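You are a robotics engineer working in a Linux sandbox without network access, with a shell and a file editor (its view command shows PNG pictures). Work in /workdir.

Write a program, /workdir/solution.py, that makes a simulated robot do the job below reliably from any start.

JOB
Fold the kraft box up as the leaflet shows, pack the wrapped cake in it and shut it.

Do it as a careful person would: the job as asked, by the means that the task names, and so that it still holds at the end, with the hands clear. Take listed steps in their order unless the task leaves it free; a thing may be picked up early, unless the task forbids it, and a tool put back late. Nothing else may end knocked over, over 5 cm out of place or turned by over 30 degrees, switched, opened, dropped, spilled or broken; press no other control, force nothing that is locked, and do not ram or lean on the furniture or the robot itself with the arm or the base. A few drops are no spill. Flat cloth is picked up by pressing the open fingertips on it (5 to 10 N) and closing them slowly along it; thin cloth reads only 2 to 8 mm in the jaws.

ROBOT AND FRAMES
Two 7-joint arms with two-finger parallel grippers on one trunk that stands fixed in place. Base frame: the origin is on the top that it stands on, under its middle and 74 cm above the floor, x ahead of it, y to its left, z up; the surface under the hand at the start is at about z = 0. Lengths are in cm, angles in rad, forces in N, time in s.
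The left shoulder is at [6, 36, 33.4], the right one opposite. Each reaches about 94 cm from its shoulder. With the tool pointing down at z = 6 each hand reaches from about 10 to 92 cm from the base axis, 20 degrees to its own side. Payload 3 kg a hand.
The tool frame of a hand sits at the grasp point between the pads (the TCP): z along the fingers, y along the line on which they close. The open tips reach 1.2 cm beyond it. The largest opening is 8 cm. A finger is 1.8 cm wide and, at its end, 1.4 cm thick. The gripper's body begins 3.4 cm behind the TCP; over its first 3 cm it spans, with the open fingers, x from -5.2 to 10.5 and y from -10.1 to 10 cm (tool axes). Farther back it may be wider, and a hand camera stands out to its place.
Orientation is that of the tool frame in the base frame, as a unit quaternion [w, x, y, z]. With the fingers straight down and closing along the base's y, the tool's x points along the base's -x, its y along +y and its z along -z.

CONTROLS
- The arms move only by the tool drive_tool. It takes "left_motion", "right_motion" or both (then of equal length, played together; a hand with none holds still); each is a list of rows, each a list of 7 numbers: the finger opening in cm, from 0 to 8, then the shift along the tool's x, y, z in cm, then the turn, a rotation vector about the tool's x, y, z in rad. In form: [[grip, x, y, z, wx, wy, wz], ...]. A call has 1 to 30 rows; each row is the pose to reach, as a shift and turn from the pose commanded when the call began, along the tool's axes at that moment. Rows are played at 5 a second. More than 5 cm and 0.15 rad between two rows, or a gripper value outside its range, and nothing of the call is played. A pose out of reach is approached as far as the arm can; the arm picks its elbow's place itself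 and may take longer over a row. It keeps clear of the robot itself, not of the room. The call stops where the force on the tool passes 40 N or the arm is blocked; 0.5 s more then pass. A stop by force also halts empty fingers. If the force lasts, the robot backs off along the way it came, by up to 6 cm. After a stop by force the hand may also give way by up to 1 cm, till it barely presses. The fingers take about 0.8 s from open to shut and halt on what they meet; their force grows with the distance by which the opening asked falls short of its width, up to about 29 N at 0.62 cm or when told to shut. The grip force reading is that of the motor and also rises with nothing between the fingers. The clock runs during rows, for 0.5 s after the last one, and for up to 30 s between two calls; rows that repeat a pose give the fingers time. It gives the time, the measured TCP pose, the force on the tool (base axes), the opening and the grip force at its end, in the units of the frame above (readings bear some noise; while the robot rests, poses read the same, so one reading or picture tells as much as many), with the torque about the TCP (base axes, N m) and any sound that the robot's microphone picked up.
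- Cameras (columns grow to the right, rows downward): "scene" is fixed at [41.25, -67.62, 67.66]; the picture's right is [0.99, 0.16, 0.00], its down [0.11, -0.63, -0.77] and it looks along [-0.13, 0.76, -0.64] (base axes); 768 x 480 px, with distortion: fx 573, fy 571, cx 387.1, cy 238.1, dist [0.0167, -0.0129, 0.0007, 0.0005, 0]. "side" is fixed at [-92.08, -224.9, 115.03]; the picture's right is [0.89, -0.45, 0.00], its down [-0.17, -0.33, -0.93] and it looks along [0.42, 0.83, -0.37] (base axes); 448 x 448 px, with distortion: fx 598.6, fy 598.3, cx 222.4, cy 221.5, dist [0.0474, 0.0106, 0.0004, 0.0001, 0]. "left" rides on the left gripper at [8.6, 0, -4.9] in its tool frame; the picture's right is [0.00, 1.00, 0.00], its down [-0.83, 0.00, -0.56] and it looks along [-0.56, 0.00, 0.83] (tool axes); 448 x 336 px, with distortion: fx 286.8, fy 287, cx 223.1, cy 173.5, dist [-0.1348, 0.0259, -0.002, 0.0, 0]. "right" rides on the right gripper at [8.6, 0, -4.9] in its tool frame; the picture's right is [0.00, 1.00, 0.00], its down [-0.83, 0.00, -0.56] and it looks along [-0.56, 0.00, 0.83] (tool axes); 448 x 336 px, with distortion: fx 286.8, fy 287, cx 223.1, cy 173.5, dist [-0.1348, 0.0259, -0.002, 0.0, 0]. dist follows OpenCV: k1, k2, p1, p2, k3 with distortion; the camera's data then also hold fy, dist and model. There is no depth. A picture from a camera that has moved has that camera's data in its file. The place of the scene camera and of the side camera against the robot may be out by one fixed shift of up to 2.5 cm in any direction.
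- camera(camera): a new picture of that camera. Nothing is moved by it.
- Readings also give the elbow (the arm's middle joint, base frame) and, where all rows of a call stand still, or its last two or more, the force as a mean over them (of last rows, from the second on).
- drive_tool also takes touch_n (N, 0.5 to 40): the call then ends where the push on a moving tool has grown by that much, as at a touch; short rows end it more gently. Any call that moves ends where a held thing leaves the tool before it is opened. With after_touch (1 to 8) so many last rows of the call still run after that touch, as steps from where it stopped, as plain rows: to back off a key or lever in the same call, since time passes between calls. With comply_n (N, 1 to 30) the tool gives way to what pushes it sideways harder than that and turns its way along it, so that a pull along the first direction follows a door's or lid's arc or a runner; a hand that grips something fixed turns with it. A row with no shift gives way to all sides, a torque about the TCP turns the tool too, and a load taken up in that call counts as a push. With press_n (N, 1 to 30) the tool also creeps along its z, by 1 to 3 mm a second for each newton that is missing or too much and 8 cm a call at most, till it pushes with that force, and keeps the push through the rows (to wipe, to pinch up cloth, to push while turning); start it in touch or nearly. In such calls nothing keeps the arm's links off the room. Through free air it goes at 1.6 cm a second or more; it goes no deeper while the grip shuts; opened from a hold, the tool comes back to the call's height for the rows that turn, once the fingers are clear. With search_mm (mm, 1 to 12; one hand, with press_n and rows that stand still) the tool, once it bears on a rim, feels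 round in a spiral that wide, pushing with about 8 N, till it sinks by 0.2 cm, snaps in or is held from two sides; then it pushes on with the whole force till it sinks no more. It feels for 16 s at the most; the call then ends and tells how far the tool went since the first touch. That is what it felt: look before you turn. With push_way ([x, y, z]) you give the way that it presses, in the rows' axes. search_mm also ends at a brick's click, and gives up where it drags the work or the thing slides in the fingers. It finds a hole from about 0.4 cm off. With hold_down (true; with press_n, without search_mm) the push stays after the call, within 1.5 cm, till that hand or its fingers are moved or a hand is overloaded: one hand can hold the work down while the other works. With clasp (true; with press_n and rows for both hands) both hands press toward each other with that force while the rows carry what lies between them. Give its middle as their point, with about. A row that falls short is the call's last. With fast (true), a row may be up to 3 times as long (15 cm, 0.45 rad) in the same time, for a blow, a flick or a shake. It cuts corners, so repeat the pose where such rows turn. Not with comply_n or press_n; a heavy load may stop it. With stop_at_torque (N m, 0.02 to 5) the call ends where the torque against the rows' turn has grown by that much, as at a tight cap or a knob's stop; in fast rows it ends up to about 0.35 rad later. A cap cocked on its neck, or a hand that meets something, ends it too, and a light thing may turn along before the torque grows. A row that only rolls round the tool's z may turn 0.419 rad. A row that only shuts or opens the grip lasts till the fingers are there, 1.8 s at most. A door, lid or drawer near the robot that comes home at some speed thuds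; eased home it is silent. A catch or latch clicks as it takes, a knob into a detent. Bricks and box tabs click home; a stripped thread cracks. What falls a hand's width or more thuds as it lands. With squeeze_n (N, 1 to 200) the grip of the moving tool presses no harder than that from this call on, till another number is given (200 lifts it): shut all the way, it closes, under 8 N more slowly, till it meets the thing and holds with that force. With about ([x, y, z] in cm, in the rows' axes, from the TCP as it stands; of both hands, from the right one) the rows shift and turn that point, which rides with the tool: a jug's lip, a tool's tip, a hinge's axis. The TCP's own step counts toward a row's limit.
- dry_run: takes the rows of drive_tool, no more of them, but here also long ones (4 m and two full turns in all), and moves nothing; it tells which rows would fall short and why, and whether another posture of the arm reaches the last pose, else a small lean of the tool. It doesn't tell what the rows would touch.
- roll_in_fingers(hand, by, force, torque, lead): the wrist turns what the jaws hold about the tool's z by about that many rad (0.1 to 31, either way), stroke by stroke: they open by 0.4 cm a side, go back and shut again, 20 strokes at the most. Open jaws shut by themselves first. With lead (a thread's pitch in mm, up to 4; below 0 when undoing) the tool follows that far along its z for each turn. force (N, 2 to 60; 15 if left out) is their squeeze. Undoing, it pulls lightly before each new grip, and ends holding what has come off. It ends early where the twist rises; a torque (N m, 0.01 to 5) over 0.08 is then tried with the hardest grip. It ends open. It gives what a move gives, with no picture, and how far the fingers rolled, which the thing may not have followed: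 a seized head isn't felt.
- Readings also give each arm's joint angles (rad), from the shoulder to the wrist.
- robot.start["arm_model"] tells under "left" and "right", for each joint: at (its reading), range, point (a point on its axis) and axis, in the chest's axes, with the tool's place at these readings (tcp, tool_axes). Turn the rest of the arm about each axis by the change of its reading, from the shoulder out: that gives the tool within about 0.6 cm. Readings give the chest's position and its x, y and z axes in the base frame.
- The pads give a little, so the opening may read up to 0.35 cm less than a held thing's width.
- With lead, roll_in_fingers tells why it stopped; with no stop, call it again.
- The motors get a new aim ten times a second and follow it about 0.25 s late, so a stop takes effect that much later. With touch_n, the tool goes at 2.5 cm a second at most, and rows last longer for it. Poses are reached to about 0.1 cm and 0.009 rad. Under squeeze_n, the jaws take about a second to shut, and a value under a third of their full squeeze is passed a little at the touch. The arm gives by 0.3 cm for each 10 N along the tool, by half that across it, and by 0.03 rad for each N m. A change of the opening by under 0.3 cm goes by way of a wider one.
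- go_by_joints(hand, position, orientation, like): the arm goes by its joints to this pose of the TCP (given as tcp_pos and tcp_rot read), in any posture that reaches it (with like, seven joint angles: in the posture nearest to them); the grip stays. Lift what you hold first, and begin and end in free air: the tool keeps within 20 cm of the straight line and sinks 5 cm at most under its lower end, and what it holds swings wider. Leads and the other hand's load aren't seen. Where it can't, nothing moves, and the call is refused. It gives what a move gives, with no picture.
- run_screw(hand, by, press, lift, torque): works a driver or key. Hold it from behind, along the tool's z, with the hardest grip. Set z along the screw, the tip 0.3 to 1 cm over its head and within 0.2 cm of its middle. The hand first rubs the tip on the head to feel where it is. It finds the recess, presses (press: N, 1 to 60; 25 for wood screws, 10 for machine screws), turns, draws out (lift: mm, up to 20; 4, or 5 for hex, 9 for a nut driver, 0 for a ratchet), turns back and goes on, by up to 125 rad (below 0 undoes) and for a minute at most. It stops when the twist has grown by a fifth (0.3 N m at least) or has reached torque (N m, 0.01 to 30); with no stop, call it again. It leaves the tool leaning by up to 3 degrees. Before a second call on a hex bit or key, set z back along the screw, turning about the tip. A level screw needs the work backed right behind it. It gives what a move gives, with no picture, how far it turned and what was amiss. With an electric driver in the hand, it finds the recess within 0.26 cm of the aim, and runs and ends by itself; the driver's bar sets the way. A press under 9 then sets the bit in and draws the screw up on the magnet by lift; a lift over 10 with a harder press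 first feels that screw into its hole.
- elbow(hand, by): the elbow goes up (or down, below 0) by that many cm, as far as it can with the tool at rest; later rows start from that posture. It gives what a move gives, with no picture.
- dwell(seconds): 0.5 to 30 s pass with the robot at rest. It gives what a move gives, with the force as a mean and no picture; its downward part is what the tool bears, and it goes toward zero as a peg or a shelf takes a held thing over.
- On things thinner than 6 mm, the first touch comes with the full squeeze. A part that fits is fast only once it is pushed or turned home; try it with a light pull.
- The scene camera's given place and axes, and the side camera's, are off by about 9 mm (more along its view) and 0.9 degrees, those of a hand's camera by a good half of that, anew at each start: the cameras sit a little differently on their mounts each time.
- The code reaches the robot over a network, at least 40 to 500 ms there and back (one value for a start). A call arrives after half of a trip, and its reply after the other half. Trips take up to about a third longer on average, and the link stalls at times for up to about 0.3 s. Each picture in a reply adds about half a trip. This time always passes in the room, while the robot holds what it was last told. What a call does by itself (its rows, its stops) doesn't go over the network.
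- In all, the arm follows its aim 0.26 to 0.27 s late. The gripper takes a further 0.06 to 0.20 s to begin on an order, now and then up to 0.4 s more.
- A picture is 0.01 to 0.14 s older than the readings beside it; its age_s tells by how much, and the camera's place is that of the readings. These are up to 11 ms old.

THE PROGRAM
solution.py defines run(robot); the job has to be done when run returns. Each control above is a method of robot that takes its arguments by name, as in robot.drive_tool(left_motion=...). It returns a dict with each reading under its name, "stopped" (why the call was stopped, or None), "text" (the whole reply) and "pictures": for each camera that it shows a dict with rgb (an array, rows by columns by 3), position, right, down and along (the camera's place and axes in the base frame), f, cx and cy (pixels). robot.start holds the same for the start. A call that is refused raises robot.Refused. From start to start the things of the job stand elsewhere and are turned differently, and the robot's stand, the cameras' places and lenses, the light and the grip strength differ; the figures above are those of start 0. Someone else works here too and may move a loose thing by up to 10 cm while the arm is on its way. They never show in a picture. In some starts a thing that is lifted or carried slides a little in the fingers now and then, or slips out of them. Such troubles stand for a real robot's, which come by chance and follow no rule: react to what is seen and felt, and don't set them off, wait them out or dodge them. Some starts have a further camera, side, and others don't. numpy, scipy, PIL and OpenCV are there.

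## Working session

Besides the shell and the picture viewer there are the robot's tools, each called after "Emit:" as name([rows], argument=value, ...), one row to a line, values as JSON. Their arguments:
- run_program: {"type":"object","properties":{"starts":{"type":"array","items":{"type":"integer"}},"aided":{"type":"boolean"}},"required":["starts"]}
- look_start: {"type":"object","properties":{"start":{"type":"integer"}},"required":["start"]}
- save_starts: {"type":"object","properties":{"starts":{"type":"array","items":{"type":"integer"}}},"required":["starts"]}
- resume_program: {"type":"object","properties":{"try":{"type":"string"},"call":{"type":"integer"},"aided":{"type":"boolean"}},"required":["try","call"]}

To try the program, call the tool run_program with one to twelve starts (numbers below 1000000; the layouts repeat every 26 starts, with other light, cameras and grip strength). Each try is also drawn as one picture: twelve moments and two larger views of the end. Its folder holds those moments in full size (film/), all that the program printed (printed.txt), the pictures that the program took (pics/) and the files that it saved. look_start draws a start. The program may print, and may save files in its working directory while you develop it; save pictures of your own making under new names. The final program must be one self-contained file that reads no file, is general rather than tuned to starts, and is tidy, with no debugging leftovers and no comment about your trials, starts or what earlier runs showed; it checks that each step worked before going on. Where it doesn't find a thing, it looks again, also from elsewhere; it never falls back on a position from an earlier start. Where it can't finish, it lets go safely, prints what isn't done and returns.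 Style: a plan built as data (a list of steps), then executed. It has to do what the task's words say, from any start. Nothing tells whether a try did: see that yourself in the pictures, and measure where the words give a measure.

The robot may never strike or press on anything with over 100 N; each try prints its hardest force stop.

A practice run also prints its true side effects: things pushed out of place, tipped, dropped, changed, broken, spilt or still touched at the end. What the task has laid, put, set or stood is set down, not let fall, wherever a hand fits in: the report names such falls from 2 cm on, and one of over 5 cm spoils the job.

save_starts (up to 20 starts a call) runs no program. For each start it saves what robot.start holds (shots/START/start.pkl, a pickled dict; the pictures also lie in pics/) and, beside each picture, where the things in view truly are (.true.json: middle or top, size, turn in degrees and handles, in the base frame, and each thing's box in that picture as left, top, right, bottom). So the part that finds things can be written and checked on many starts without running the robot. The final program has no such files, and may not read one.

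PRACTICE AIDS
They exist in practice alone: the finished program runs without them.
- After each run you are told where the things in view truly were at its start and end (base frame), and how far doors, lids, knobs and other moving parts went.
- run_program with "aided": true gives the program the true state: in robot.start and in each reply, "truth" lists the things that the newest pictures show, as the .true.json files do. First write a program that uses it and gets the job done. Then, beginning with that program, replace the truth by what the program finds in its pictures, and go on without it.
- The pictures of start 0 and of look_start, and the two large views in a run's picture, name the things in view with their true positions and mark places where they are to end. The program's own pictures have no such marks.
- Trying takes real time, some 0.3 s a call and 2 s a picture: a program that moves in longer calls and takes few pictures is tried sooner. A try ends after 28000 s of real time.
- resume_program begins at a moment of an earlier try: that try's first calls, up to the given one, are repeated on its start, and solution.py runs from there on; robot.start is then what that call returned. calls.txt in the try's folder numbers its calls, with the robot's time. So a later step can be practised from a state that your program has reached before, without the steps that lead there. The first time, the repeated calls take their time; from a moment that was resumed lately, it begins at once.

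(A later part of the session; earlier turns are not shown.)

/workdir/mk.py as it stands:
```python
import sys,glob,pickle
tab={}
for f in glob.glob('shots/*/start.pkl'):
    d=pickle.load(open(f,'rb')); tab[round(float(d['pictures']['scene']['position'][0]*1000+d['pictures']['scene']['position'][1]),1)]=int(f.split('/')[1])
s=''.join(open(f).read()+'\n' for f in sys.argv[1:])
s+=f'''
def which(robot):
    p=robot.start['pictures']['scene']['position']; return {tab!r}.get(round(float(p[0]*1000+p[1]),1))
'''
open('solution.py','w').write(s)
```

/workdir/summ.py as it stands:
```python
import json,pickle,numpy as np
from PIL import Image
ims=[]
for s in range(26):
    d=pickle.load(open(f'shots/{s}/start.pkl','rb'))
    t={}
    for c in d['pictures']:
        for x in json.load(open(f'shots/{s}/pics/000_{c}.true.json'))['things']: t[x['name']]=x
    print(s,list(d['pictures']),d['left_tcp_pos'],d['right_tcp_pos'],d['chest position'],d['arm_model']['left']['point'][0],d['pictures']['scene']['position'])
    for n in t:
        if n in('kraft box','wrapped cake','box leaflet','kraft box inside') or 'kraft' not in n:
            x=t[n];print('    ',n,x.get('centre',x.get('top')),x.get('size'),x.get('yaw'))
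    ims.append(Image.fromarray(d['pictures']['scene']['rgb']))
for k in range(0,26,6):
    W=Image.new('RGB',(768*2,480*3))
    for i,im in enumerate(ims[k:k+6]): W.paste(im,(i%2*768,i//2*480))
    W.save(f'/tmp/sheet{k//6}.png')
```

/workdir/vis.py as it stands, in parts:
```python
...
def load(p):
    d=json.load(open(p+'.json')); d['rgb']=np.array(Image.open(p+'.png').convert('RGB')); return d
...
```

View /workdir/start0/pics/000_scene.png

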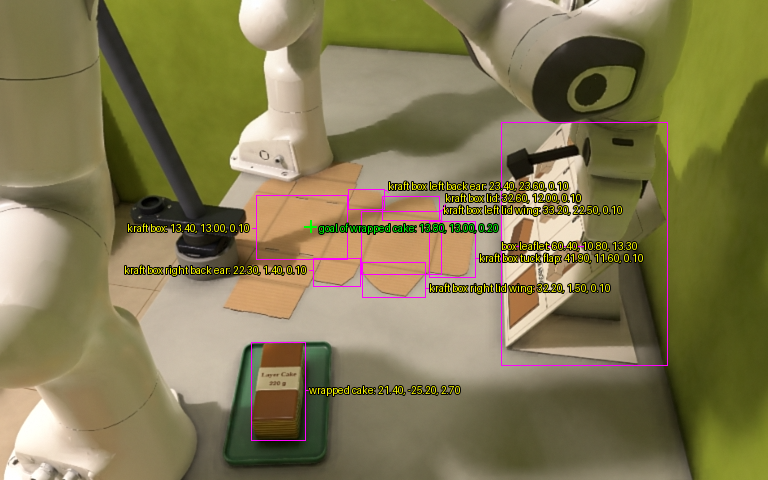

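View /workdir/start0/pics/000_side.png

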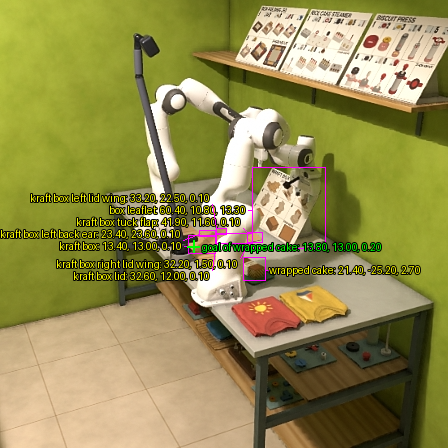

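```bash
cd /workdir; ls pics start0 start0/pics runs/018_start9 runs/018_start9/*; python3 geo.py; python3 summ.py | grep -v inside
```

```text
runs/018_start9/calls.txt
runs/018_start9/film.png
runs/018_start9/log.txt
runs/018_start9/printed.txt
runs/018_start9/solution.py

pics:

runs/018_start9:
calls.txt
film.png
log.txt
printed.txt
solution.py

start0:
pics

start0/pics:
000_left.json
000_left.png
000_right.json
000_right.png
000_scene.json
000_scene.png
000_side.json
000_side.png
0 -92.8 -93.0; 1 -99.3 -99.0; 2 115.0 115.0; 3 -96.6 -97.0; 4 62.0 62.0; 5 72.0 72.0; 6 60.0 60.0; 7 100.0 100.0; 8 94.0 94.0; 9 -58.6 -59.0; 10 87.0 87.0; 11 98.0 98.0; 12 104.0 104.0; 13 -95.6 -96.0; 14 -57.3 -57.0; 15 88.0 88.0; 16 -78.7 -79.0; 17 51.0 51.0; 18 -74.2 -74.0; 19 56.0 56.0; 20 101.0 101.0; 21 -81.5 -82.0; 22 100.0 100.0; 23 109.0 109.0; 24 -118.5 -118.0; 25 113.0 113.0; 
kraft box 26 {'centre': [0.0, 0.0, 0.0]}
kraft box back wall 6 {'centre': [-0.01, 9.7, 0.0], 'pivot': [-0.0, 6.1, 0.0], 'axis': [1.0, -0.0, 0.0], 'so': [90.0, 0.0]}
kraft box front wall 3 {'centre': [0.12, -9.68, 0.0], 'pivot': [0.07, -6.11, 0.0], 'axis': [-1.0, -0.01, 0.0], 'so': [90.0, 0.0]}
kraft box inside 26 {'top': [-0.0, 0.4, 0.1]}
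kraft box left back ear 9 {'centre': [-11.09, 9.54, 0.0], 'pivot': [-8.35, 9.73, 0.0], 'h': [-13.24, 9.14, 0.0], 'axis': [0.0, 1.0, 0.0], 'so': [90.0, 0.0]}
kraft box left front ear 9 {'centre': [-11.06, -9.55, 0.0], 'pivot': [-8.32, -9.75, 0.0], 'h': [-13.22, -9.16, 0.0], 'axis': [-0.0, 1.0, 0.0], 'so': [90.0, 0.0]}
kraft box left inner wall 9 {'centre': [-19.82, -0.06, 0.0], 'pivot': [-16.24, -0.04, 0.0], 'h': [-22.59, -0.04, 0.0], 'axis': [-0.0, 1.0, 0.0], 'so': [90.0, 0.0]}
kraft box left lid wing 10 {'centre': [-10.5, 19.38, 0.0], 'pivot': [-7.75, 19.18, 0.0], 'h': [-13.37, 20.58, 0.0], 'axis': [0.0, 1.0, 0.0], 'so': [90.0, 0.0]}
kraft box left outer wall 9 {'centre': [-12.21, -0.05, 0.0], 'pivot': [-8.58, -0.05, 0.0], 'axis': [-0.0, 1.0, 0.0], 'so': [90.0, 0.0]}
kraft box left wall top 8 {'centre': [-16.0, -0.03, 0.0], 'pivot': [-15.77, -0.03, 0.0], 'axis': [-0.0, 1.0, 0.0], 'so': [90.0, 0.0]}
kraft box lid 10 {'centre': [-0.01, 19.29, 0.0], 'pivot': [-0.01, 13.28, 0.0], 'axis': [1.0, -0.0, 0.0], 'so': [90.0, 0.0]}
kraft box right back ear 6 {'centre': [11.09, 9.5, 0.0], 'pivot': [8.32, 9.75, 0.0], 'h': [13.23, 9.15, 0.0], 'axis': [-0.0, -1.0, 0.0], 'so': [90.0, 0.0]}
kraft box right front ear 3 {'centre': [11.1, -9.56, 0.0], 'pivot': [8.35, -9.72, 0.0], 'h': [13.24, -9.16, 0.0], 'axis': [-0.0, -1.0, 0.0], 'so': [90.0, 0.0]}
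kraft box right inner wall 5 {'centre': [19.81, 0.06, 0.0], 'pivot': [16.26, 0.06, 0.0], 'h': [22.6, 0.06, 0.0], 'axis': [0.0, -1.0, 0.0], 'so': [90.0, 0.0]}
kraft box right lid wing 9 {'centre': [10.49, 19.39, 0.0], 'pivot': [7.74, 19.2, 0.0], 'h': [13.36, 20.56, 0.0], 'axis': [-0.0, -1.0, 0.0], 'so': [90.0, 0.0]}
kraft box right outer wall 3 {'centre': [12.23, 0.02, 0.0], 'pivot': [8.58, 0.06, 0.0], 'axis': [-0.0, -1.0, 0.0], 'so': [90.0, 0.0]}
kraft box right wall top 4 {'centre': [16.02, 0.02, 0.0], 'pivot': [15.77, 0.07, 0.0], 'axis': [-0.0, -1.0, 0.0], 'so': [90.0, 0.0]}
kraft box tuck flap 10 {'centre': [0.0, 28.55, 0.0], 'pivot': [-0.01, 25.25, 0.0], 'h': [-0.0, 31.07, 0.0], 'axis': [1.0, -0.0, 0.0], 'so': [90.0, 0.0]}
0 ['scene', 'right', 'left', 'side'] [55.55, 34.0, 29.71] [58.24, -7.57, 24.21] [0.0, -0.0, 33.4] [6.0, 36.0, 0.0] [ 41.25 -67.62  67.66]
     kraft box [13.4, 13.0, 0.1] [17.1, 12.2, 0.2] -93.0
     wrapped cake [21.4, -25.2, 2.7] [5.6, 12.5, 4.6] 12.0
     box leaflet [60.4, 10.8, 13.3] [42.0, 19.3, 26.5] -88.0
1 ['scene', 'right', 'left', 'side'] [48.53, -0.83, 32.57] [6.9, -77.97, 33.39] [0.01, -0.0, 33.39] [6.0, 36.0, 0.0] [-14.77  30.36  65.26]
     kraft box [18.3, -20.4, 0.1] [17.1, 12.2, 0.2] -99.0
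     wrapped cake [15.3, -58.3, 2.7] [5.6, 12.5, 4.6] 89.0
     box leaflet [57.8, -8.9, 13.3] [42.0, 19.3, 26.5] -77.0
     red t-shirt [9.0, -89.3, 1.1] None None
     cake tray [15.3, -58.3, 0.6] [13.0, 19.0, 1.2] 89.0
     yellow t-shirt [30.0, -89.3, 1.1] None None
2 ['scene', 'right', 'left', 'side'] [56.32, -11.36, 27.54] [39.7, -48.63, 30.82] [0.01, -0.02, 33.4] [6.0, 36.0, 0.0] [ 82.69  99.8  111.81]
     kraft box [11.3, -17.8, 0.1] [17.1, 12.2, 0.2] 115.0
     wrapped cake [11.5, 18.1, 2.7] [5.6, 12.5, 4.6] 95.0
3 ['scene', 'right', 'left', 'side'] [54.74, 11.76, 24.5] [58.21, -38.35, 27.26] [0.01, -0.0, 33.41] [6.0, 36.0, 0.0] [42.67 54.14 84.37]
     kraft box [13.9, 5.8, 0.1] [17.1, 12.2, 0.2] -97.0
     wrapped cake [24.5, -24.1, 2.7] [5.6, 12.5, 4.6] -86.0
     box leaflet [60.0, 5.9, 13.3] [42.0, 19.3, 26.5] -81.0
     yellow t-shirt [30.0, -59.3, 1.1] None None
4 ['scene', 'right', 'left', 'side'] [56.02, -9.71, 31.36] [39.36, -54.43, 29.64] [0.0, 0.01, 33.42] [6.0, 36.0, 0.0] [50.1  52.65 60.57]
     kraft box [13.6, -17.1, 0.1] [17.1, 12.2, 0.2] 62.0
     wrapped cake [6.4, 18.5, 2.7] [5.6, 12.5, 4.6] 79.0
5 ['scene', 'right', 'left', 'side'] [6.89, 77.97, 32.06] [62.2, 6.55, 26.68] [0.01, 0.01, 33.39] [6.0, 36.0, 0.0] [ 60.3  -39.09  63.36]
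     kraft box [13.3, 17.0, 0.1] [17.1, 12.2, 0.2] 72.0
     wrapped cake [15.7, 59.2, 2.7] [5.6, 12.5, 4.6] -117.0
     red t-shirt [16.0, 84.3, 1.1] None None
     yellow t-shirt [-5.0, 84.3, 1.1] None None
     cake tray [15.7, 59.2, 0.6] [13.0, 19.0, 1.2] -117.0
6 ['scene', 'right', 'left', 'side'] [6.88, 77.97, 30.97] [55.36, 8.43, 33.78] [0.01, -0.02, 33.41] [6.0, 36.0, 0.0] [ 20.55 -18.87  90.9 ]
     kraft box [9.5, 19.4, 0.1] [17.1, 12.2, 0.2] 60.0
     wrapped cake [12.0, 62.5, 2.7] [5.6, 12.5, 4.6] -174.0
     cake tray [12.0, 62.5, 0.6] [13.0, 19.0, 1.2] -174.0
     red t-shirt [16.0, 94.3, 1.1] None None
     yellow t-shirt [-5.0, 94.3, 1.1] None None
7 ['scene', 'right', 'left', 'side'] [54.88, -11.08, 31.36] [34.76, -49.21, 31.34] [-0.02, -0.0, 33.39] [6.0, 36.0, 0.0] [48.1  45.02 73.53]
     kraft box [10.7, -17.4, 0.1] [17.1, 12.2, 0.2] 100.0
     wrapped cake [19.2, 17.6, 2.7] [5.6, 12.5, 4.6] -173.0
8 ['scene', 'right', 'left', 'side'] [6.87, 77.99, 33.44] [50.65, 8.71, 27.13] [0.01, -0.01, 33.4] [6.0, 36.0, 0.0] [ 52.19 -28.21  62.92]
     kraft box [18.6, 23.5, 0.1] [17.1, 12.2, 0.2] 94.0
     wrapped cake [8.6, 69.0, 2.7] [5.6, 12.5, 4.6] -117.0
     cake tray [8.6, 69.0, 0.6] [13.0, 19.0, 1.2] -117.0
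     yellow t-shirt [0.0, 99.3, 1.1] None None
     red t-shirt [21.0, 99.3, 1.1] None None
9 ['scene', 'right', 'left', 'side'] [49.25, 26.66, 26.79] [54.41, -22.88, 27.41] [-0.01, -0.0, 33.41] [6.0, 36.0, 0.0] [ 33.1  -65.65  64.87]
     kraft box [18.1, 8.8, 0.1] [17.1, 12.2, 0.2] -59.0
     wrapped cake [21.5, -27.0, 2.7] [5.6, 12.5, 4.6] -89.0
     box leaflet [59.7, 2.7, 13.3] [42.0, 19.3, 26.5] -99.0
     cake tray [21.5, -27.0, 0.6] [13.0, 19.0, 1.2] -89.0
10 ['scene', 'right', 'left', 'side'] [60.45, -1.59, 29.61] [38.12, -39.33, 24.57] [-0.01, -0.0, 33.41] [6.0, 36.0, 0.0] [77.53 76.04 90.1 ]
     kraft box [9.9, -14.8, 0.1] [17.1, 12.2, 0.2] 87.0
     wrapped cake [0.3, 20.0, 2.7] [5.6, 12.5, 4.6] -116.0
11 ['scene', 'right', 'left', 'side'] [55.75, -6.55, 33.3] [37.99, -54.41, 25.39] [0.0, 0.01, 33.4] [6.0, 36.0, 0.0] [74.58 46.62 46.36]
     kraft box [8.7, -18.4, 0.1] [17.1, 12.2, 0.2] 98.0
     wrapped cake [13.9, 19.2, 2.7] [5.6, 12.5, 4.6] -124.0
12 ['scene', 'right', 'left', 'side'] [6.9, 77.98, 33.62] [58.75, 6.68, 28.78] [-0.01, 0.0, 33.41] [6.0, 36.0, 0.0] [ 61.99 -33.42  61.19]
     kraft box [12.6, 15.0, 0.1] [17.1, 12.2, 0.2] 104.0
     wrapped cake [18.3, 59.0, 2.7] [5.6, 12.5, 4.6] -164.0
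     yellow t-shirt [0.0, 89.3, 1.1] None None
     red t-shirt [21.0, 89.3, 1.1] None None
     cake tray [18.3, 59.0, 0.6] [13.0, 19.0, 1.2] -164.0
13 ['scene', 'right', 'left', 'side'] [55.19, -9.3, 23.44] [6.9, -77.95, 34.2] [0.0, 0.01, 33.4] [6.0, 36.0, 0.0] [-0.8  28.55 78.15]
     kraft box [13.1, -14.9, 0.1] [17.1, 12.2, 0.2] -96.0
     wrapped cake [20.2, -59.1, 2.7] [5.6, 12.5, 4.6] -130.0
     box leaflet [57.1, -17.8, 13.3] [42.0, 19.3, 26.5] -106.0
     red t-shirt [9.0, -89.3, 1.1] None None
     cake tray [20.2, -59.1, 0.6] [13.0, 19.0, 1.2] -130.0
     yellow t-shirt [30.0, -89.3, 1.1] None None
14 ['scene', 'right', 'left', 'side'] [42.51, 54.41, 27.13] [48.47, 2.23, 31.77] [0.01, -0.01, 33.4] [6.0, 36.0, 0.0] [ 39.46 -51.38  72.38]
     kraft box [10.5, 17.8, 0.1] [17.1, 12.2, 0.2] -57.0
     wrapped cake [15.6, -18.3, 2.7] [5.6, 12.5, 4.6] 125.0
     box leaflet [54.1, 15.6, 13.3] [42.0, 19.3, 26.5] -86.0
15 ['scene', 'right', 'left', 'side'] [6.87, 77.97, 28.86] [48.41, 3.01, 30.08] [0.0, -0.02, 33.39] [6.0, 36.0, 0.0] [ 11.66 -20.27  87.89]
     kraft box [20.3, 26.8, 0.1] [17.1, 12.2, 0.2] 88.0
     wrapped cake [19.1, 66.3, 2.7] [5.6, 12.5, 4.6] -131.0
     cake tray [19.1, 66.3, 0.6] [13.0, 19.0, 1.2] -131.0
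     yellow t-shirt [0.0, 99.3, 1.1] None None
     red t-shirt [21.0, 99.3, 1.1] None None
16 ['scene', 'right', 'left', 'side'] [50.87, 37.42, 27.08] [68.07, -9.85, 24.77] [0.0, 0.01, 33.4] [6.0, 36.0, 0.0] [ 43.55 -85.2   37.21]
     kraft box [12.8, 15.9, 0.1] [17.1, 12.2, 0.2] -79.0
     wrapped cake [20.6, -29.4, 2.7] [5.6, 12.5, 4.6] 15.0
     box leaflet [56.9, 21.4, 13.3] [42.0, 19.3, 26.5] -80.0
17 ['scene', 'right', 'left', 'side'] [65.73, -4.01, 23.69] [43.74, -50.85, 23.69] [-0.0, -0.01, 33.4] [6.0, 36.0, 0.0] [49.22 56.53 68.57]
     kraft box [7.9, -18.2, 0.1] [17.1, 12.2, 0.2] 51.0
     wrapped cake [20.0, 21.1, 2.7] [5.6, 12.5, 4.6] 172.0
18 ['scene', 'right', 'left', 'side'] [47.87, 47.13, 27.28] [48.51, 1.32, 25.92] [-0.0, -0.0, 33.4] [6.0, 36.0, 0.0] [ 49.19 -63.73  71.  ]
     kraft box [13.2, 18.0, 0.1] [17.1, 12.2, 0.2] -74.0
     wrapped cake [26.5, -28.6, 2.7] [5.6, 12.5, 4.6] -156.0
     box leaflet [56.1, 7.7, 13.3] [42.0, 19.3, 26.5] -89.0
19 ['scene', 'right', 'left', 'side'] [48.46, 2.3, 30.95] [45.62, -49.33, 32.13] [-0.01, -0.02, 33.41] [6.0, 36.0, 0.0] [-24.99  65.63 114.13]
     kraft box [12.6, -16.9, 0.1] [17.1, 12.2, 0.2] 56.0
     wrapped cake [20.5, 22.7, 2.7] [5.6, 12.5, 4.6] 5.0
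20 ['scene', 'right', 'left', 'side'] [6.89, 77.98, 23.97] [66.03, 1.12, 30.41] [-0.01, 0.01, 33.42] [6.0, 36.0, 0.0] [  1.59 -39.15  77.62]
     kraft box [19.0, 20.9, 0.1] [17.1, 12.2, 0.2] 101.0
     wrapped cake [12.1, 62.0, 2.7] [5.6, 12.5, 4.6] 121.0
     yellow t-shirt [0.0, 89.3, 1.1] None None
     cake tray [12.1, 62.0, 0.6] [13.0, 19.0, 1.2] 121.0
     red t-shirt [21.0, 89.3, 1.1] None None
21 ['scene', 'right', 'left', 'side'] [44.02, 43.61, 34.21] [61.55, -4.38, 27.94] [0.0, 0.0, 33.4] [6.0, 36.0, 0.0] [  35.88 -100.36   78.59]
     kraft box [16.6, 16.6, 0.1] [17.1, 12.2, 0.2] -82.0
     wrapped cake [15.8, -23.0, 2.7] [5.6, 12.5, 4.6] 86.0
     box leaflet [58.8, 9.3, 13.3] [42.0, 19.3, 26.5] -90.0
22 ['scene', 'right', 'left', 'side'] [6.9, 77.99, 25.22] [55.45, 7.63, 32.19] [0.0, 0.01, 33.41] [6.0, 36.0, 0.0] [  1.06 -20.59  90.51]
     kraft box [10.7, 18.4, 0.1] [17.1, 12.2, 0.2] 100.0
     wrapped cake [15.7, 58.2, 2.7] [5.6, 12.5, 4.6] -150.0
     red t-shirt [16.0, 94.3, 1.1] None None
     yellow t-shirt [-5.0, 94.3, 1.1] None None
     cake tray [15.7, 58.2, 0.6] [13.0, 19.0, 1.2] -150.0
23 ['scene', 'right', 'left', 'side'] [59.33, -6.58, 25.49] [41.75, -52.55, 27.8] [-0.0, 0.0, 33.4] [6.0, 36.0, 0.0] [74.75 76.91 75.98]
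     kraft box [12.8, -19.0, 0.1] [17.1, 12.2, 0.2] 109.0
     wrapped cake [5.7, 18.6, 2.7] [5.6, 12.5, 4.6] 64.0
24 ['scene', 'right', 'left', 'side'] [39.62, 44.43, 28.62] [48.5, 1.19, 25.92] [-0.02, 0.01, 33.4] [6.0, 36.0, 0.0] [ -3.51 -12.36 102.53]
     kraft box [2.2, 19.7, 0.1] [17.1, 12.2, 0.2] -118.0
     wrapped cake [1.3, -17.2, 2.7] [5.6, 12.5, 4.6] 12.0
     box leaflet [46.6, 12.3, 13.3] [42.0, 19.3, 26.5] -86.0
25 ['scene', 'right', 'left', 'side'] [6.88, 77.99, 32.17] [63.71, 6.49, 27.3] [-0.01, -0.0, 33.39] [6.0, 36.0, 0.0] [ 95.4  113.39 101.09]
     kraft box [14.1, 18.3, 0.1] [17.1, 12.2, 0.2] 113.0
     wrapped cake [12.8, 64.7, 2.7] [5.6, 12.5, 4.6] 161.0
     cake tray [12.8, 64.7, 0.6] [13.0, 19.0, 1.2] 161.0
     red t-shirt [16.0, 94.3, 1.1] None None
     yellow t-shirt [-5.0, 94.3, 1.1] None None
```

```bash
cd /workdir; cat > lib1.py <<'EOF'
import numpy as np, builtins
from scipy.spatial.transform import Rotation as Ro
A=np.array; rad=np.radians; deg=np.degrees
def q2R(q): return Ro.from_quat([q[1],q[2],q[3],q[0]]).as_matrix()
def R2q(R):
    q=Ro.from_matrix(R).as_quat(); return [float(q[3]),float(q[0]),float(q[1]),float(q[2])]
def rv(v): return Ro.from_rotvec(v).as_matrix()
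def rz(a): return rv([0,0,a])
def ry(a): return rv([0,a,0])
def rx(a): return rv([a,0,0])
def logR(R): return Ro.from_matrix(R).as_rotvec()
def tool(z,x):
    z=A(z,float);z=z/np.linalg.norm(z);x=A(x,float);x=x-z*(x@z);x/=np.linalg.norm(x)
    return np.c_[x,np.cross(z,x),z]
_LOG=None
def log(*a):
    global _LOG
    if _LOG is None: _LOG=open('log.txt','w')
    builtins.print(*a,file=_LOG,flush=True)
SHORT={'front wall':'F','back wall':'B','left front ear':'lfe','right front ear':'rfe','left back ear':'lbe','right back ear':'rbe','left outer wall':'lo','left wall top':'lt','left inner wall':'li','right outer wall':'ro','right wall top':'rt','right inner wall':'ri','lid':'L','left lid wing':'lw','right lid wing':'rw','tuck flap':'T'}
class Bot:
    def __init__(s,robot):
        s.r=robot; s.last=robot.start; s.T={}
        s.cmd={h:s.pose(h) for h in('left','right')}
        s.g={h:min(8,max(0,s.last[h+'_gripper_width'])) for h in('left','right')}
        s.got(robot.start)
    def got(s,r):
        if 'left_tcp_pos' in r: s.last=r
        tr=r.get('truth') or []
        s.fresh={x['name']:x for x in (tr['things'] if isinstance(tr,dict) else tr)}; s.T.update(s.fresh)
        for l in r.get('text','').split('\n'):
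            if l and not l.startswith(('left_','right_','chest','time_s','right joints','left joints','truth','picture')): log('   !!',l[:220])
        return r
    def pose(s,h): return A(s.last[h+'_tcp_pos'],float),q2R(s.last[h+'_tcp_rot'])
    def force(s,h): return A(s.last[h+'_contact_force'],float)
    def sync(s,h): s.cmd[h]=s.pose(h)
    def play(s,paths,v=4.5,w=0.14,**kw):
        """paths: hand -> list of (p,R,g), equal lengths"""
        prev={h:(*s.cmd[h],s.g[h]) for h in paths}; rows={h:[] for h in paths}
        for i in range(len(next(iter(paths.values())))):
            nx={h:(A(P[i][0],float),prev[h][1] if P[i][1] is None else P[i][1],prev[h][2] if P[i][2] is None else P[i][2]) for h,P in paths.items()}
            d={h:logR(prev[h][1].T@nx[h][1]) for h in paths}
            n=int(max(1,*[np.ceil(np.linalg.norm(nx[h][0]-prev[h][0])/v-1e-6) for h in paths],*[np.ceil(np.linalg.norm(d[h])/w) for h in paths]))
            for h in paths:
                (p,R,g),(q,Q,G)=prev[h],nx[h]
                rows[h]+=[(p+(q-p)*k/n,R@rv(d[h]*k/n),g+(G-g)*k/n) for k in range(1,n+1)]
            prev=nx
        N=len(next(iter(rows.values())))
        for i in range(0,N,30):
            a={}
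            for h in rows:
                pc,Rc=s.cmd[h]
                a[h+'_motion']=[[float(np.clip(g,0,8)),*map(float,Rc.T@(p-pc)),*map(float,logR(Rc.T@R))] for p,R,g in rows[h][i:i+30]]
            r=s.got(s.r.drive_tool(**a,**kw))
            for h in rows: p,R,g=rows[h][i:i+30][-1]; s.cmd[h]=(p,R); s.g[h]=g
            if r['stopped'] or 'out of reach' in r['text']:
                for h in rows: s.sync(h)
                return False
        return True
    def move(s,h,p,R=None,g=None,**kw): return s.play({h:[(p,R,g)]},**kw)
    def path(s,h,P,**kw): return s.play({h:[(*x,None,None)[:3] for x in P]},**kw)
    def grip(s,h,g,**kw): return s.move(h,*s.cmd[h],g,**kw)
    def settle(s,h,p,R,tol=0.025,n=4):
        for k in range(n):
            q,Q=s.pose(h)
            if np.abs(q-p).max()<2*tol and abs(q[2]-p[2])<tol: break
            s.sync(h); s.path(h,[(p,R)]*2)
        s.sync(h)
    def hold(s,h,p,R,g=0,f=20):
        s.move(h,p+[0,0,6],R,g); s.sync(h); s.move(h,p+[0,0,1.9],R); s.sync(h); s.move(h,p+[0,0,1.0],R,v=0.2,touch_n=4)
        s.move(h,s.cmd[h][0],press_n=f,hold_down=True)
    def angles(s): return ' '.join('%s=%.1f'%(SHORT[n[10:]],x['now']) for n,x in s.fresh.items() if n[10:] in SHORT and abs(x['now'])>0.3)
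    def look(s,c): return s.got(s.r.camera(camera=c))
EOF
cat > e2.py <<'EOF'
def run(robot):
    b=Bot(robot)
    c=A([18.1,8.8,0]); B=rz(rad(-58.6)); W=lambda u,v,z:c+B@A([u,v,z])
    def st(tag,h='right'): log(tag,np.round(B.T@(b.pose(h)[0]-c),2).tolist(),(B.T@b.force(h)).round(1).tolist(),b.last[h+'_gripper_width'],'|',b.angles(),'t=%.0f'%b.last['time_s'])
    b.play({'right':[([38,-18,20],None,0)],'left':[([40,25,28],None,0)]})
    RL=B@tool([0,0,-1],[-1,0,0])
    b.hold('left',W(-12.5,20.6,0),RL); st('hold','left')
    v=20.6; R=B@tool([0,0,-1],[1,0,0]); off=0.9
    b.move('right',W(14.6+off,v,6),R,0); b.look('right')
    b.move('right',W(14.4+off,v,2));b.settle('right',W(14.4+off,v,1.5),R,n=1);b.settle('right',W(14.4+off,v,1.29),R); st('ready')
    b.move('right',W(14.1+off-0.35,v,1.29),v=0.2); st('push')
    r=6.0
    b.path('right',[(W(7.75+off+r*np.cos(x),v,1.29+r*np.sin(x)),) for x in rad(np.linspace(0,60,13)[1:])]); st('arc60')
    def at(a,r): a=rad(a); return (W(7.75+off+r*np.cos(a)+0.1*np.sin(a),v,1.33+r*np.sin(a)-0.1*np.cos(a)),)
    b.path('right',[at(a,6.0-1.5*(a-60)/30) for a in np.linspace(60,90,7)[1:]]); st('arc90')
    a0=90
    for a in (120,150,170,176):
        b.path('right',[at(x,4.5) for x in np.linspace(a0,a,10)[1:]]); st('fold%d'%a)
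        if a==176: b.got(robot.dwell(seconds=5)); st('held')
        a0=0.5*a-12
        b.path('right',[at(x,4.5) for x in np.linspace(a,a0,8)[1:]]); st('  rel')
    b.got(robot.dwell(seconds=3)); st('  rel+3')
    # reverse
    b.move('right',W(12,v,9)); b.move('right',W(5.3,v,9)); b.move('right',W(5.3,v,6))
    def bk(a,r): a=rad(a); return (W(7.75-off+r*np.cos(a)-0.1*np.sin(a),v,1.33+r*np.sin(a)+0.1*np.cos(a)),)
    for a in (45,3):
        b.path('right',[bk(x,4.5) for x in np.linspace(100,a,12)]); st('back%d'%a)
        b.path('right',[bk(x,4.5) for x in np.linspace(a,100,8)]); st('  rel')
    b.move('right',W(7,v,12)); st('end')
EOF
python3 mk.py lib1.py e2.py
```

```text
(no output)
```

Emit:
run_program(starts=[9], aided=true)

```text
start 9: the program ran to its end; ended at 66 s after 34 calls; force stops 0; side effects: kraft left dust is still touched; picture: runs/019_start9/film.png
truly, at the start (base frame, cm): kraft box middle [18.1, 8.8, 0.1], turned -59.0 degrees; wrapped cake middle [21.5, -27.0, 2.7], turned -89.0 degrees; kraft box inside top [18.4, 9.1, 0.2], turned -59.0 degrees; kraft box tuck flap middle [42.5, 23.7, 0.1], turned to -0.0 degrees (shut 90.0, open 0.0); kraft box lid middle [34.5, 18.9, 0.1], turned to -0.0 degrees (shut 90.0, open 0.0); box leaflet middle [59.7, 2.7, 13.3], turned -99.0 degrees; kraft box right lid wing middle [40.1, 9.9, 0.1], turned to 0.0 degrees (shut 90.0, open 0.0); kraft box left lid wing middle [29.2, 27.9, 0.1], turned to 0.0 degrees (shut 90.0, open 0.0); kraft box back wall middle [26.4, 13.9, 0.1], turned to -0.0 degrees (shut 90.0, open 0.0); kraft box right back ear middle [32.0, 4.3, 0.1], turned to 0.0 degrees (shut 90.0, open 0.0); kraft box left back ear middle [20.5, 23.3, 0.1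], turned to 0.0 degrees (shut 90.0, open 0.0); kraft box right inner wall middle [28.4, -8.1, 0.1], turned to 0.0 degrees (shut 90.0, open 0.0); cake tray middle [21.5, -27.0, 0.6], turned -89.0 degrees; kraft box right wall top middle [26.4, -4.9, 0.1], turned to 0.0 degrees (shut 90.0, open 0.0)
truly, at the end (base frame, cm): kraft box middle [18.1, 9.0, 0.1], turned -59.0 degrees; wrapped cake middle [21.5, -27.0, 2.7], turned -89.0 degrees; kraft box inside top [18.4, 9.3, 0.2], turned -59.0 degrees; kraft box left lid wing middle [29.3, 28.0, 0.1], turned to -0.1 degrees (shut 90.0, open 0.0); kraft box left back ear middle [20.5, 23.5, 0.1], turned to 0.0 degrees (shut 90.0, open 0.0); kraft box right lid wing middle [40.1, 10.1, 0.2], turned to 1.0 degrees (shut 90.0, open 0.0); kraft box lid middle [34.6, 19.0, 0.1], turned to -0.0 degrees (shut 90.0, open 0.0); kraft box tuck flap middle [42.5, 23.8, 0.1], turned to 0.0 degrees (shut 90.0, open 0.0); kraft box back wall middle [26.4, 14.1, 0.1], turned to -0.0 degrees (shut 90.0, open 0.0); kraft box right back ear middle [32.0, 4.5, 0.1], turned to -0.0 degrees (shut 90.0, open 0.0); kraft box left outer wall middle [11.8, 19.5, 0.1], turned to 0.0 degrees (shut 90.0, open 0.0); kraft box left wall top middle [9.8, 22.8, 0.1], turned to -0.0 degrees (shut 90.0, open 0.0); kraft box left inner wall middle [7.9, 26.0, 0.1], turned to -0.0 degrees (shut 90.0, open 0.0); box leaflet middle [59.7, 2.7, 13.3], turned -99.0 degrees; kraft box right outer wall middle [24.4, -1.4, 0.1], turned to -0.0 degrees (shut 90.0, open 0.0); kraft box right wall top middle [26.4, -4.7, 0.1], turned to -0.0 degrees (shut 90.0, open 0.0)
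truly, parts that move: kraft box tuck flap turns from 90 (shut) to 0 (open) degrees: -0 at the start, -0 to -0 on the way, 0 at the end; kraft box lid turns from 90 (shut) to 0 (open) degrees: -0 at the start, -0 to -0 on the way, -0 at the end; kraft box right lid wing turns from 90 (shut) to 0 (open) degrees: 0 at the start, 0 to 1.1 on the way, 1 at the end; kraft box left lid wing turns from 90 (shut) to 0 (open) degrees: 0 at the start, -0.1 to 0 on the way, -0.1 at the end; kraft box back wall turns from 90 (shut) to 0 (open) degrees: -0 at the start, -0 to -0 on the way, -0 at the end; kraft box right back ear turns from 90 (shut) to 0 (open) degrees: 0 at the start, 0 to 0 on the way, -0 at the end; kraft box left back ear turns from 90 (shut) to 0 (open) degrees: 0 at the start, 0 to 0 on the way, 0 at the end; kraft box right inner wall turns from 90 (shut) to 0 (open) degrees: 0 at the start, 0 to 0 on the way, -0 at the end
```

```bash
cd /workdir; cat runs/019_start9/log.txt | cut -c1-200; cat runs/018_start9/log.txt | cut -c1-160 | head -30
```

```text
   !! stopped in row 5 (left hand): the force on the tool changed by as much as was asked; the commanded pose now lies on the row's line, as far along as the tool got
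hold [-12.47, 20.64, 1.39] [3.5, -4.6, 18.0] 0.0 |  t=9
   !! taken
ready [15.22, 20.62, 1.28] [0.4, -0.6, 0.0] 0.02 |  t=21
push [14.96, 20.61, 1.32] [4.1, 0.6, 0.4] 0.02 |  t=22
arc60 [11.8, 20.62, 6.56] [-0.5, -0.0, 0.4] 0.02 | rw=1.1 t=26
arc90 [8.92, 20.64, 5.96] [-0.1, -0.9, 0.1] 0.02 | rw=1.1 t=28
fold120 [6.51, 20.62, 5.31] [0.1, 0.2, -1.2] 0.02 | rw=1.1 t=31
  rel [11.97, 20.65, 4.68] [0.4, -0.3, 0.3] 0.02 | rw=1.1 t=33
   !! right hand out of reach, approached as far as the arm can: row 7 (row 7: the arm would meet the other arm; short by 0.6 cm and 0.0 rad)
fold150 [6.58, 20.67, 5.31] [0.8, -0.2, -0.5] 0.02 | rw=1.1 t=36
   !! right hand out of reach, approached as far as the arm can: row 1 (row 1: the arm would meet the other arm; short by 1.5 cm and 0.0 rad)
  rel [6.6, 20.67, 5.32] [1.1, 0.3, 0.6] 0.02 | rw=1.1 t=37
   !! right hand out of reach, approached as far as the arm can: row 6 (row 6: the arm would meet the other arm; short by 0.9 cm and 0.0 rad)
fold170 [6.37, 20.53, 5.08] [0.7, -1.2, 0.7] 0.02 | rw=1.1 t=39
   !! right hand out of reach, approached as far as the arm can: row 1 (row 1: the arm would meet the other arm; short by 2.7 cm and 0.0 rad)
  rel [6.36, 20.52, 5.09] [-0.1, 0.3, 0.6] 0.02 | rw=1.1 t=40
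   !! right hand out of reach, approached as far as the arm can: row 5 (row 5: the arm would meet the other arm; short by 0.6 cm and 0.0 rad)
fold176 [6.41, 20.47, 5.11] [0.4, -0.3, -0.1] 0.02 | rw=1.1 t=42
held [6.42, 20.48, 5.13] [0.1, 0.0, 0.4] 0.02 | rw=1.1 t=47
   !! right hand out of reach, approached as far as the arm can: row 1 (row 1: the arm would meet the other arm; short by 2.8 cm and 0.0 rad)
  rel [6.36, 20.54, 5.05] [0.4, 0.3, 0.6] 0.02 | rw=1.1 t=48
  rel+3 [6.37, 20.53, 5.06] [0.2, 0.6, -0.5] 0.02 | rw=1.1 t=52
   !! right hand out of reach, approached as far as the arm can: row 2 (row 2: the arm would meet the other arm; short by 1.8 cm and 0.0 rad)
   !! right hand out of reach, approached as far as the arm can: row 1 (row 1: the arm would meet the other arm; short by 3.4 cm and 0.0 rad)
   !! right hand out of reach, approached as far as the arm can: row 1 (row 1: the arm would meet the other arm; short by 0.6 cm and 0.0 rad)
back45 [6.1, 20.55, 6.28] [-0.2, -0.1, -0.6] 0.02 | rw=1.1 t=56
  rel [6.03, 20.75, 5.79] [0.4, -0.8, -0.9] 0.02 | rw=1.0 t=59
back3 [11.44, 20.89, 1.73] [-0.3, 0.1, 0.8] 0.02 | rw=1.0 t=62
  rel [6.14, 20.7, 5.85] [-0.0, 0.4, -0.3] 0.02 | rw=1.0 t=65
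end [7.2, 20.65, 12.2] [0.7, -0.8, 0.0] 0.02 | rw=1.0 t=66
STOP stopped in row 5 (left hand): the force on the tool changed 
 left [31.47, 25.2, 1.42] F [-2.8, -1.4, 18.3] w 0.0 t 10.8 
ready [15.26, 20.51, 1.26] [0.7, 0.0, -0.3] 0.0 21.4 [-0.0, 0.0]
push [14.97, 20.78, 1.31] [7.3, -0.1, 0.1] 0.0 21.0 [-0.0, 0.0]
arc5 [14.93, 20.77, 1.78] [6.4, 0.1, 0.4] 0.0 21.0 [4.3, 0.0]
arc20 [14.61, 20.77, 3.37] [5.9, -0.9, 2.7] 0.0 21.4 [18.8, 0.0]
arc45 [13.25, 20.78, 5.7] [5.7, 0.1, 4.3] 0.0 20.8 [42.7, 0.0]
arc70 [10.84, 20.79, 7.26] [4.4, -3.0, 8.4] 0.0 21.2 [68.5, 0.0]
rel [10.65, 20.71, 7.92] [-0.5, 0.8, 0.1] 0.0 21.3 [32.2, 0.0]
rel [15.9, 20.65, 8.06] [-0.3, 0.2, -0.1] 0.0 20.7 [32.2, 0.0]
f90 [9.12, 20.68, 4.29] [0.8, 0.2, 0.2] 0.0 20.9 [89.2, 0.0]
rel [15.82, 20.72, 4.0] [0.1, -0.2, -0.3] 0.0 21.8 [43.3, 0.0]
rel+5 [15.82, 20.73, 4.01] [-0.3, 0.2, -0.2] 0.0 21.3 [43.3, 0.0]
fold120 [19.62, 9.59, 5.44] [-0.2, -0.1, 0.5] 0.0 21.3 [43.3, 0.0]
  rel [17.42, 13.18, 8.9] [-0.0, -0.2, 1.1] 0.0 21.1 [43.3, 0.0]
fold150 [19.31, 9.65, 3.25] [-0.5, 0.4, -0.8] 0.0 20.9 [43.3, 0.0]
  rel [17.43, 13.24, 8.73] [-0.7, -0.5, -1.0] 0.0 21.0 [43.3, 0.0]
fold168 [18.81, 10.22, 2.21] [0.3, -0.2, -0.5] 0.0 21.6 [43.3, 0.0]
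  rel [17.47, 13.17, 8.83] [-0.3, -0.4, 0.3] 0.0 21.1 [43.2, 0.0]
  rel+10 [17.5, 13.16, 8.83] [-0.2, 0.5, 0.7] 0.0 21.2 [43.2, 0.0]
```

View /workdir/runs/019_start9/film.png

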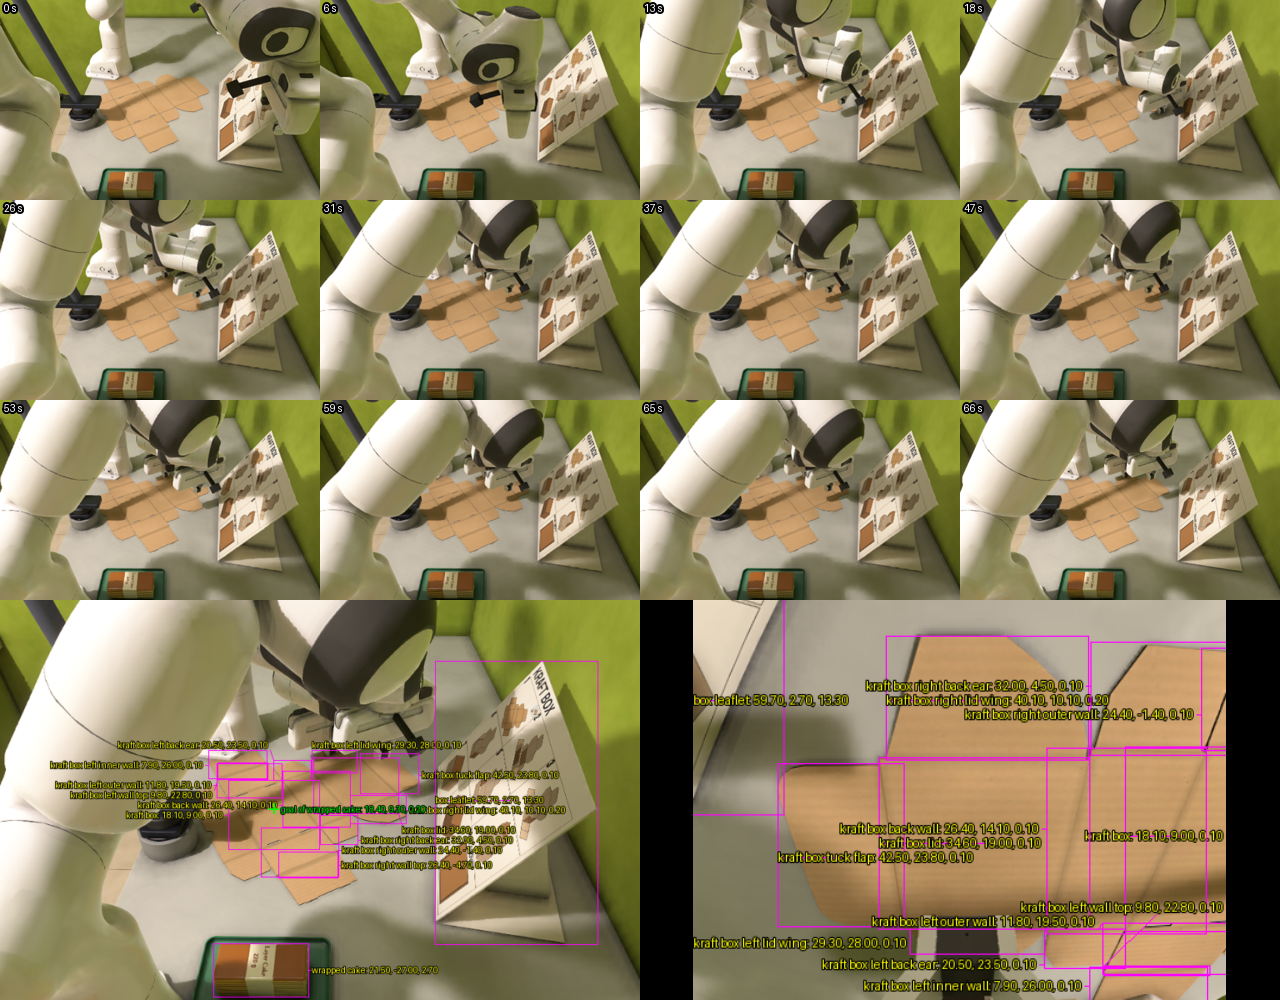

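```bash
cd /workdir; cat > kin.py <<'EOF'
JP=A([[0,0,33.4],[0,0,33.4],[0,0,65.0],[8.25,0,65.0],[0,0,103.4],[0,0,103.4],[-8.8,0,114.1]])
QLO=A([-2.862,-1.728,-2.862,0.105,-2.862,-0.576,-3.648]); QHI=A([2.862,1.728,2.862,3.037,2.862,3.124,2.077])
SIDE={'left':1,'right':-1}
def frames(h,q):
    """world rotation and origin of each link (origin = joint point), and the TCP"""
    s=SIDE[h]; R=np.eye(3); p=A([6,36.*s,33.4]); out=[]; prev=JP[0]
    for i in range(7):
        p=p+R@(JP[i]-prev); prev=JP[i]
        if i%2: c,n=np.cos(q[i]),np.sin(q[i]); R=R@A([[c,0,n],[0,1,0],[-n,0,c]]); ax=R[:,1]
        else: c,n=np.cos(q[i]),-s*np.sin(q[i]); R=R@A([[c,-n,0],[n,c,0],[0,0,1]]); ax=-s*R[:,2]
        out.append((p,R,ax))
    return out,p+10*R[:,2],R
def jac(h,q):
    F,p,R=frames(h,q); ax=A([f[2] for f in F]); o=A([f[0] for f in F])
    return np.r_[np.cross(ax,p-o).T,30*ax.T],p,R
def ik(h,p,R,q0,home=None,n=60,gain=0.3):
    q=A(q0,float)
    for k in range(n):
        J,pp,RR=jac(h,q); e=np.r_[p-pp,30*logR(R@RR.T)]; ne=np.linalg.norm(e)
        if ne>10: e*=10/ne
        Ji=J.T@np.linalg.inv(J@J.T+0.5*np.eye(6)); dq=Ji@e
        if home is not None and k<n-8: dq+=gain*(np.eye(7)-Ji@J)@(home-q)
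        elif ne<0.005: break
        q=np.clip(q+dq,QLO,QHI)
    return q,ne
def seed(h,p,R):
    s=SIDE[h]; w=p-20.7*R[:,2]; a=np.arctan2(w[1]-36*s,w[0]-6); yaw=np.arctan2(-R[1,0]+0,-R[0,0])
    yaw=np.arctan2(-R[0,1],R[1,1]) if abs(R[2,1])<0.5 else yaw
    q7=(-s*(a-yaw)+0.785+np.pi)%(2*np.pi)-np.pi-0.785
    return A([-s*a,0,0,2.5,0,0.7,np.clip(q7,QLO[6],QHI[6])])
EOF
cat > /tmp/t.py <<'EOF'
exec(open('lib1.py').read()); exec(open('kin.py').read())
import pickle
for s in (9,1,5,2):
    d=pickle.load(open(f'shots/{s}/start.pkl','rb'))
    for h in SIDE:
        F,p,R=frames(h,d['arm_model'][h]['at']); print(h,p.round(2),d[h+'_tcp_pos'],logR(R.T@q2R(d[h+'_tcp_rot'])).round(4),F[3][0].round(2),d[h+'_elbow'])
for h in SIDE:
  for yaw in (0,1.57,3.14,-1.57):
    p=A([22,7*SIDE[h],5.]);R=rz(yaw)@np.diag([-1.,1,-1]); q0=seed(h,p,R); q,e=ik(h,p,R,q0,q0); print(h,yaw,q.round(2),round(e,3))
EOF
python3 /tmp/t.py
cat > e3.py <<'EOF'
def run(robot):
    import pickle
    b=Bot(robot); rng=np.random.default_rng(which(robot)); D=np.diag([-1.,1,-1]); out=[]
    def go(h,p,R):
        q0=seed(h,p,R); q,e=ik(h,p,R,q0,q0)
        if e>0.05 or np.min(np.minimum(q-QLO,QHI-q))<0.15: return False
        try: b.got(robot.go_by_joints(hand=h,position=list(map(float,p)),orientation=R2q(R),like=list(map(float,q))))
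        except robot.Refused as x: log('refused',str(x)[:200]); return False
        b.sync(h); log('  go',h,q.round(2),A(b.last[h+'_joint angles']).round(2)); return True
    def ori(h):
        a=rng.uniform(0,6.28); t=rng.choice([0,0,0.3,0.5])
        return rv(t*A([np.cos(a),np.sin(a),0]))@rz(rng.choice([0,1,2,3])*np.pi/2)@D
    b.grip('left',0); b.grip('right',0)
    while b.last['time_s']<230:
        while not go('right',A([30,-22,16.]),ori('right')): pass
        while not go('left',A([26,7,16.]),ori('left')): pass
        for k in range(3):
            a=rng.uniform(-0.9,0.9); d=A([np.sin(a),-np.cos(a),0]); c=A([26,7,16+rng.uniform(-3,5)])
            ok=b.move('right',c+27*d); q1=b.last['right_joint angles']
            ok=b.move('right',c+3*d,v=2.5,touch_n=None) if False else b.move('right',c+3*d,v=2.5)
            l=b.last; out.append((l['left_joint angles'],l['right_joint angles'],q1,l['text'].count('other arm'),l['stopped'],l['right_contact_force']))
            log('stop',np.linalg.norm(b.pose('right')[0]-b.pose('left')[0]).round(1),q1,l['right_joint angles'],l['right_contact_force'])
            pickle.dump(out,open('guard.pkl','wb'))
            b.move('right',c+27*d)
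EOF
python3 mk.py lib1.py kin.py e3.py
```

```text
left [49.24 26.63 26.78] [49.25, 26.66, 26.79] [-0.      0.0001 -0.0017] [ 6.7  35.31 66.04] [6.96, 35.27, 65.76]
right [ 54.4  -22.93  27.41] [54.41, -22.88, 27.41] [0.0001 0.     0.0002] [ 11.84 -34.21  65.48] [11.9, -34.16, 65.72]
left [48.51 -0.85 32.58] [48.53, -0.83, 32.57] [-0.0001  0.      0.0003] [13.52 29.66 64.54] [13.39, 29.69, 64.4]
right [  6.88 -77.98  33.39] [6.9, -77.97, 33.39] [0.0001 0.     0.    ] [  5.67 -31.7   65.77] [5.79, -31.8, 65.82]
left [ 6.87 77.98 32.08] [6.89, 77.97, 32.06] [-0.     -0.      0.0001] [ 3.93 32.21 65.77] [3.88, 32.39, 65.69]
right [62.21  6.57 26.7 ] [62.2, 6.55, 26.68] [ 0.      0.     -0.0002] [ 25.24 -22.61  56.14] [25.28, -22.65, 56.35]
left [ 56.31 -11.38  27.54] [56.32, -11.36, 27.54] [-0.0001  0.0002 -0.0003] [22.09 20.82 57.43] [22.23, 20.97, 57.35]
right [ 39.69 -48.63  30.81] [39.7, -48.63, 30.82] [-0.     -0.0001 -0.0002] [ -3.1  -32.16  64.53] [-3.04, -32.27, 64.48]
left 0 [ 1.07  0.16  0.    2.91 -0.    0.08  1.07] 0.0
left 1.57 [ 1.07  0.16  0.    2.91 -0.    0.08 -3.65] 0.0
left 3.14 [ 1.07  0.16 -0.    2.91  0.    0.08 -2.08] 0.0
left -1.57 [ 1.07  0.16  0.    2.91  0.    0.08 -0.5 ] 0.0
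right 0 [ 1.07  0.16  0.    2.91 -0.    0.08  1.07] 0.0
right 1.57 [ 1.07  0.16  0.    2.91  0.    0.08 -0.5 ] 0.0
right 3.14 [ 1.07  0.16  0.    2.91  0.    0.08 -2.07] 0.0
right -1.57 [ 1.07  0.16  0.    2.91 -0.    0.08 -3.65] 0.0
```

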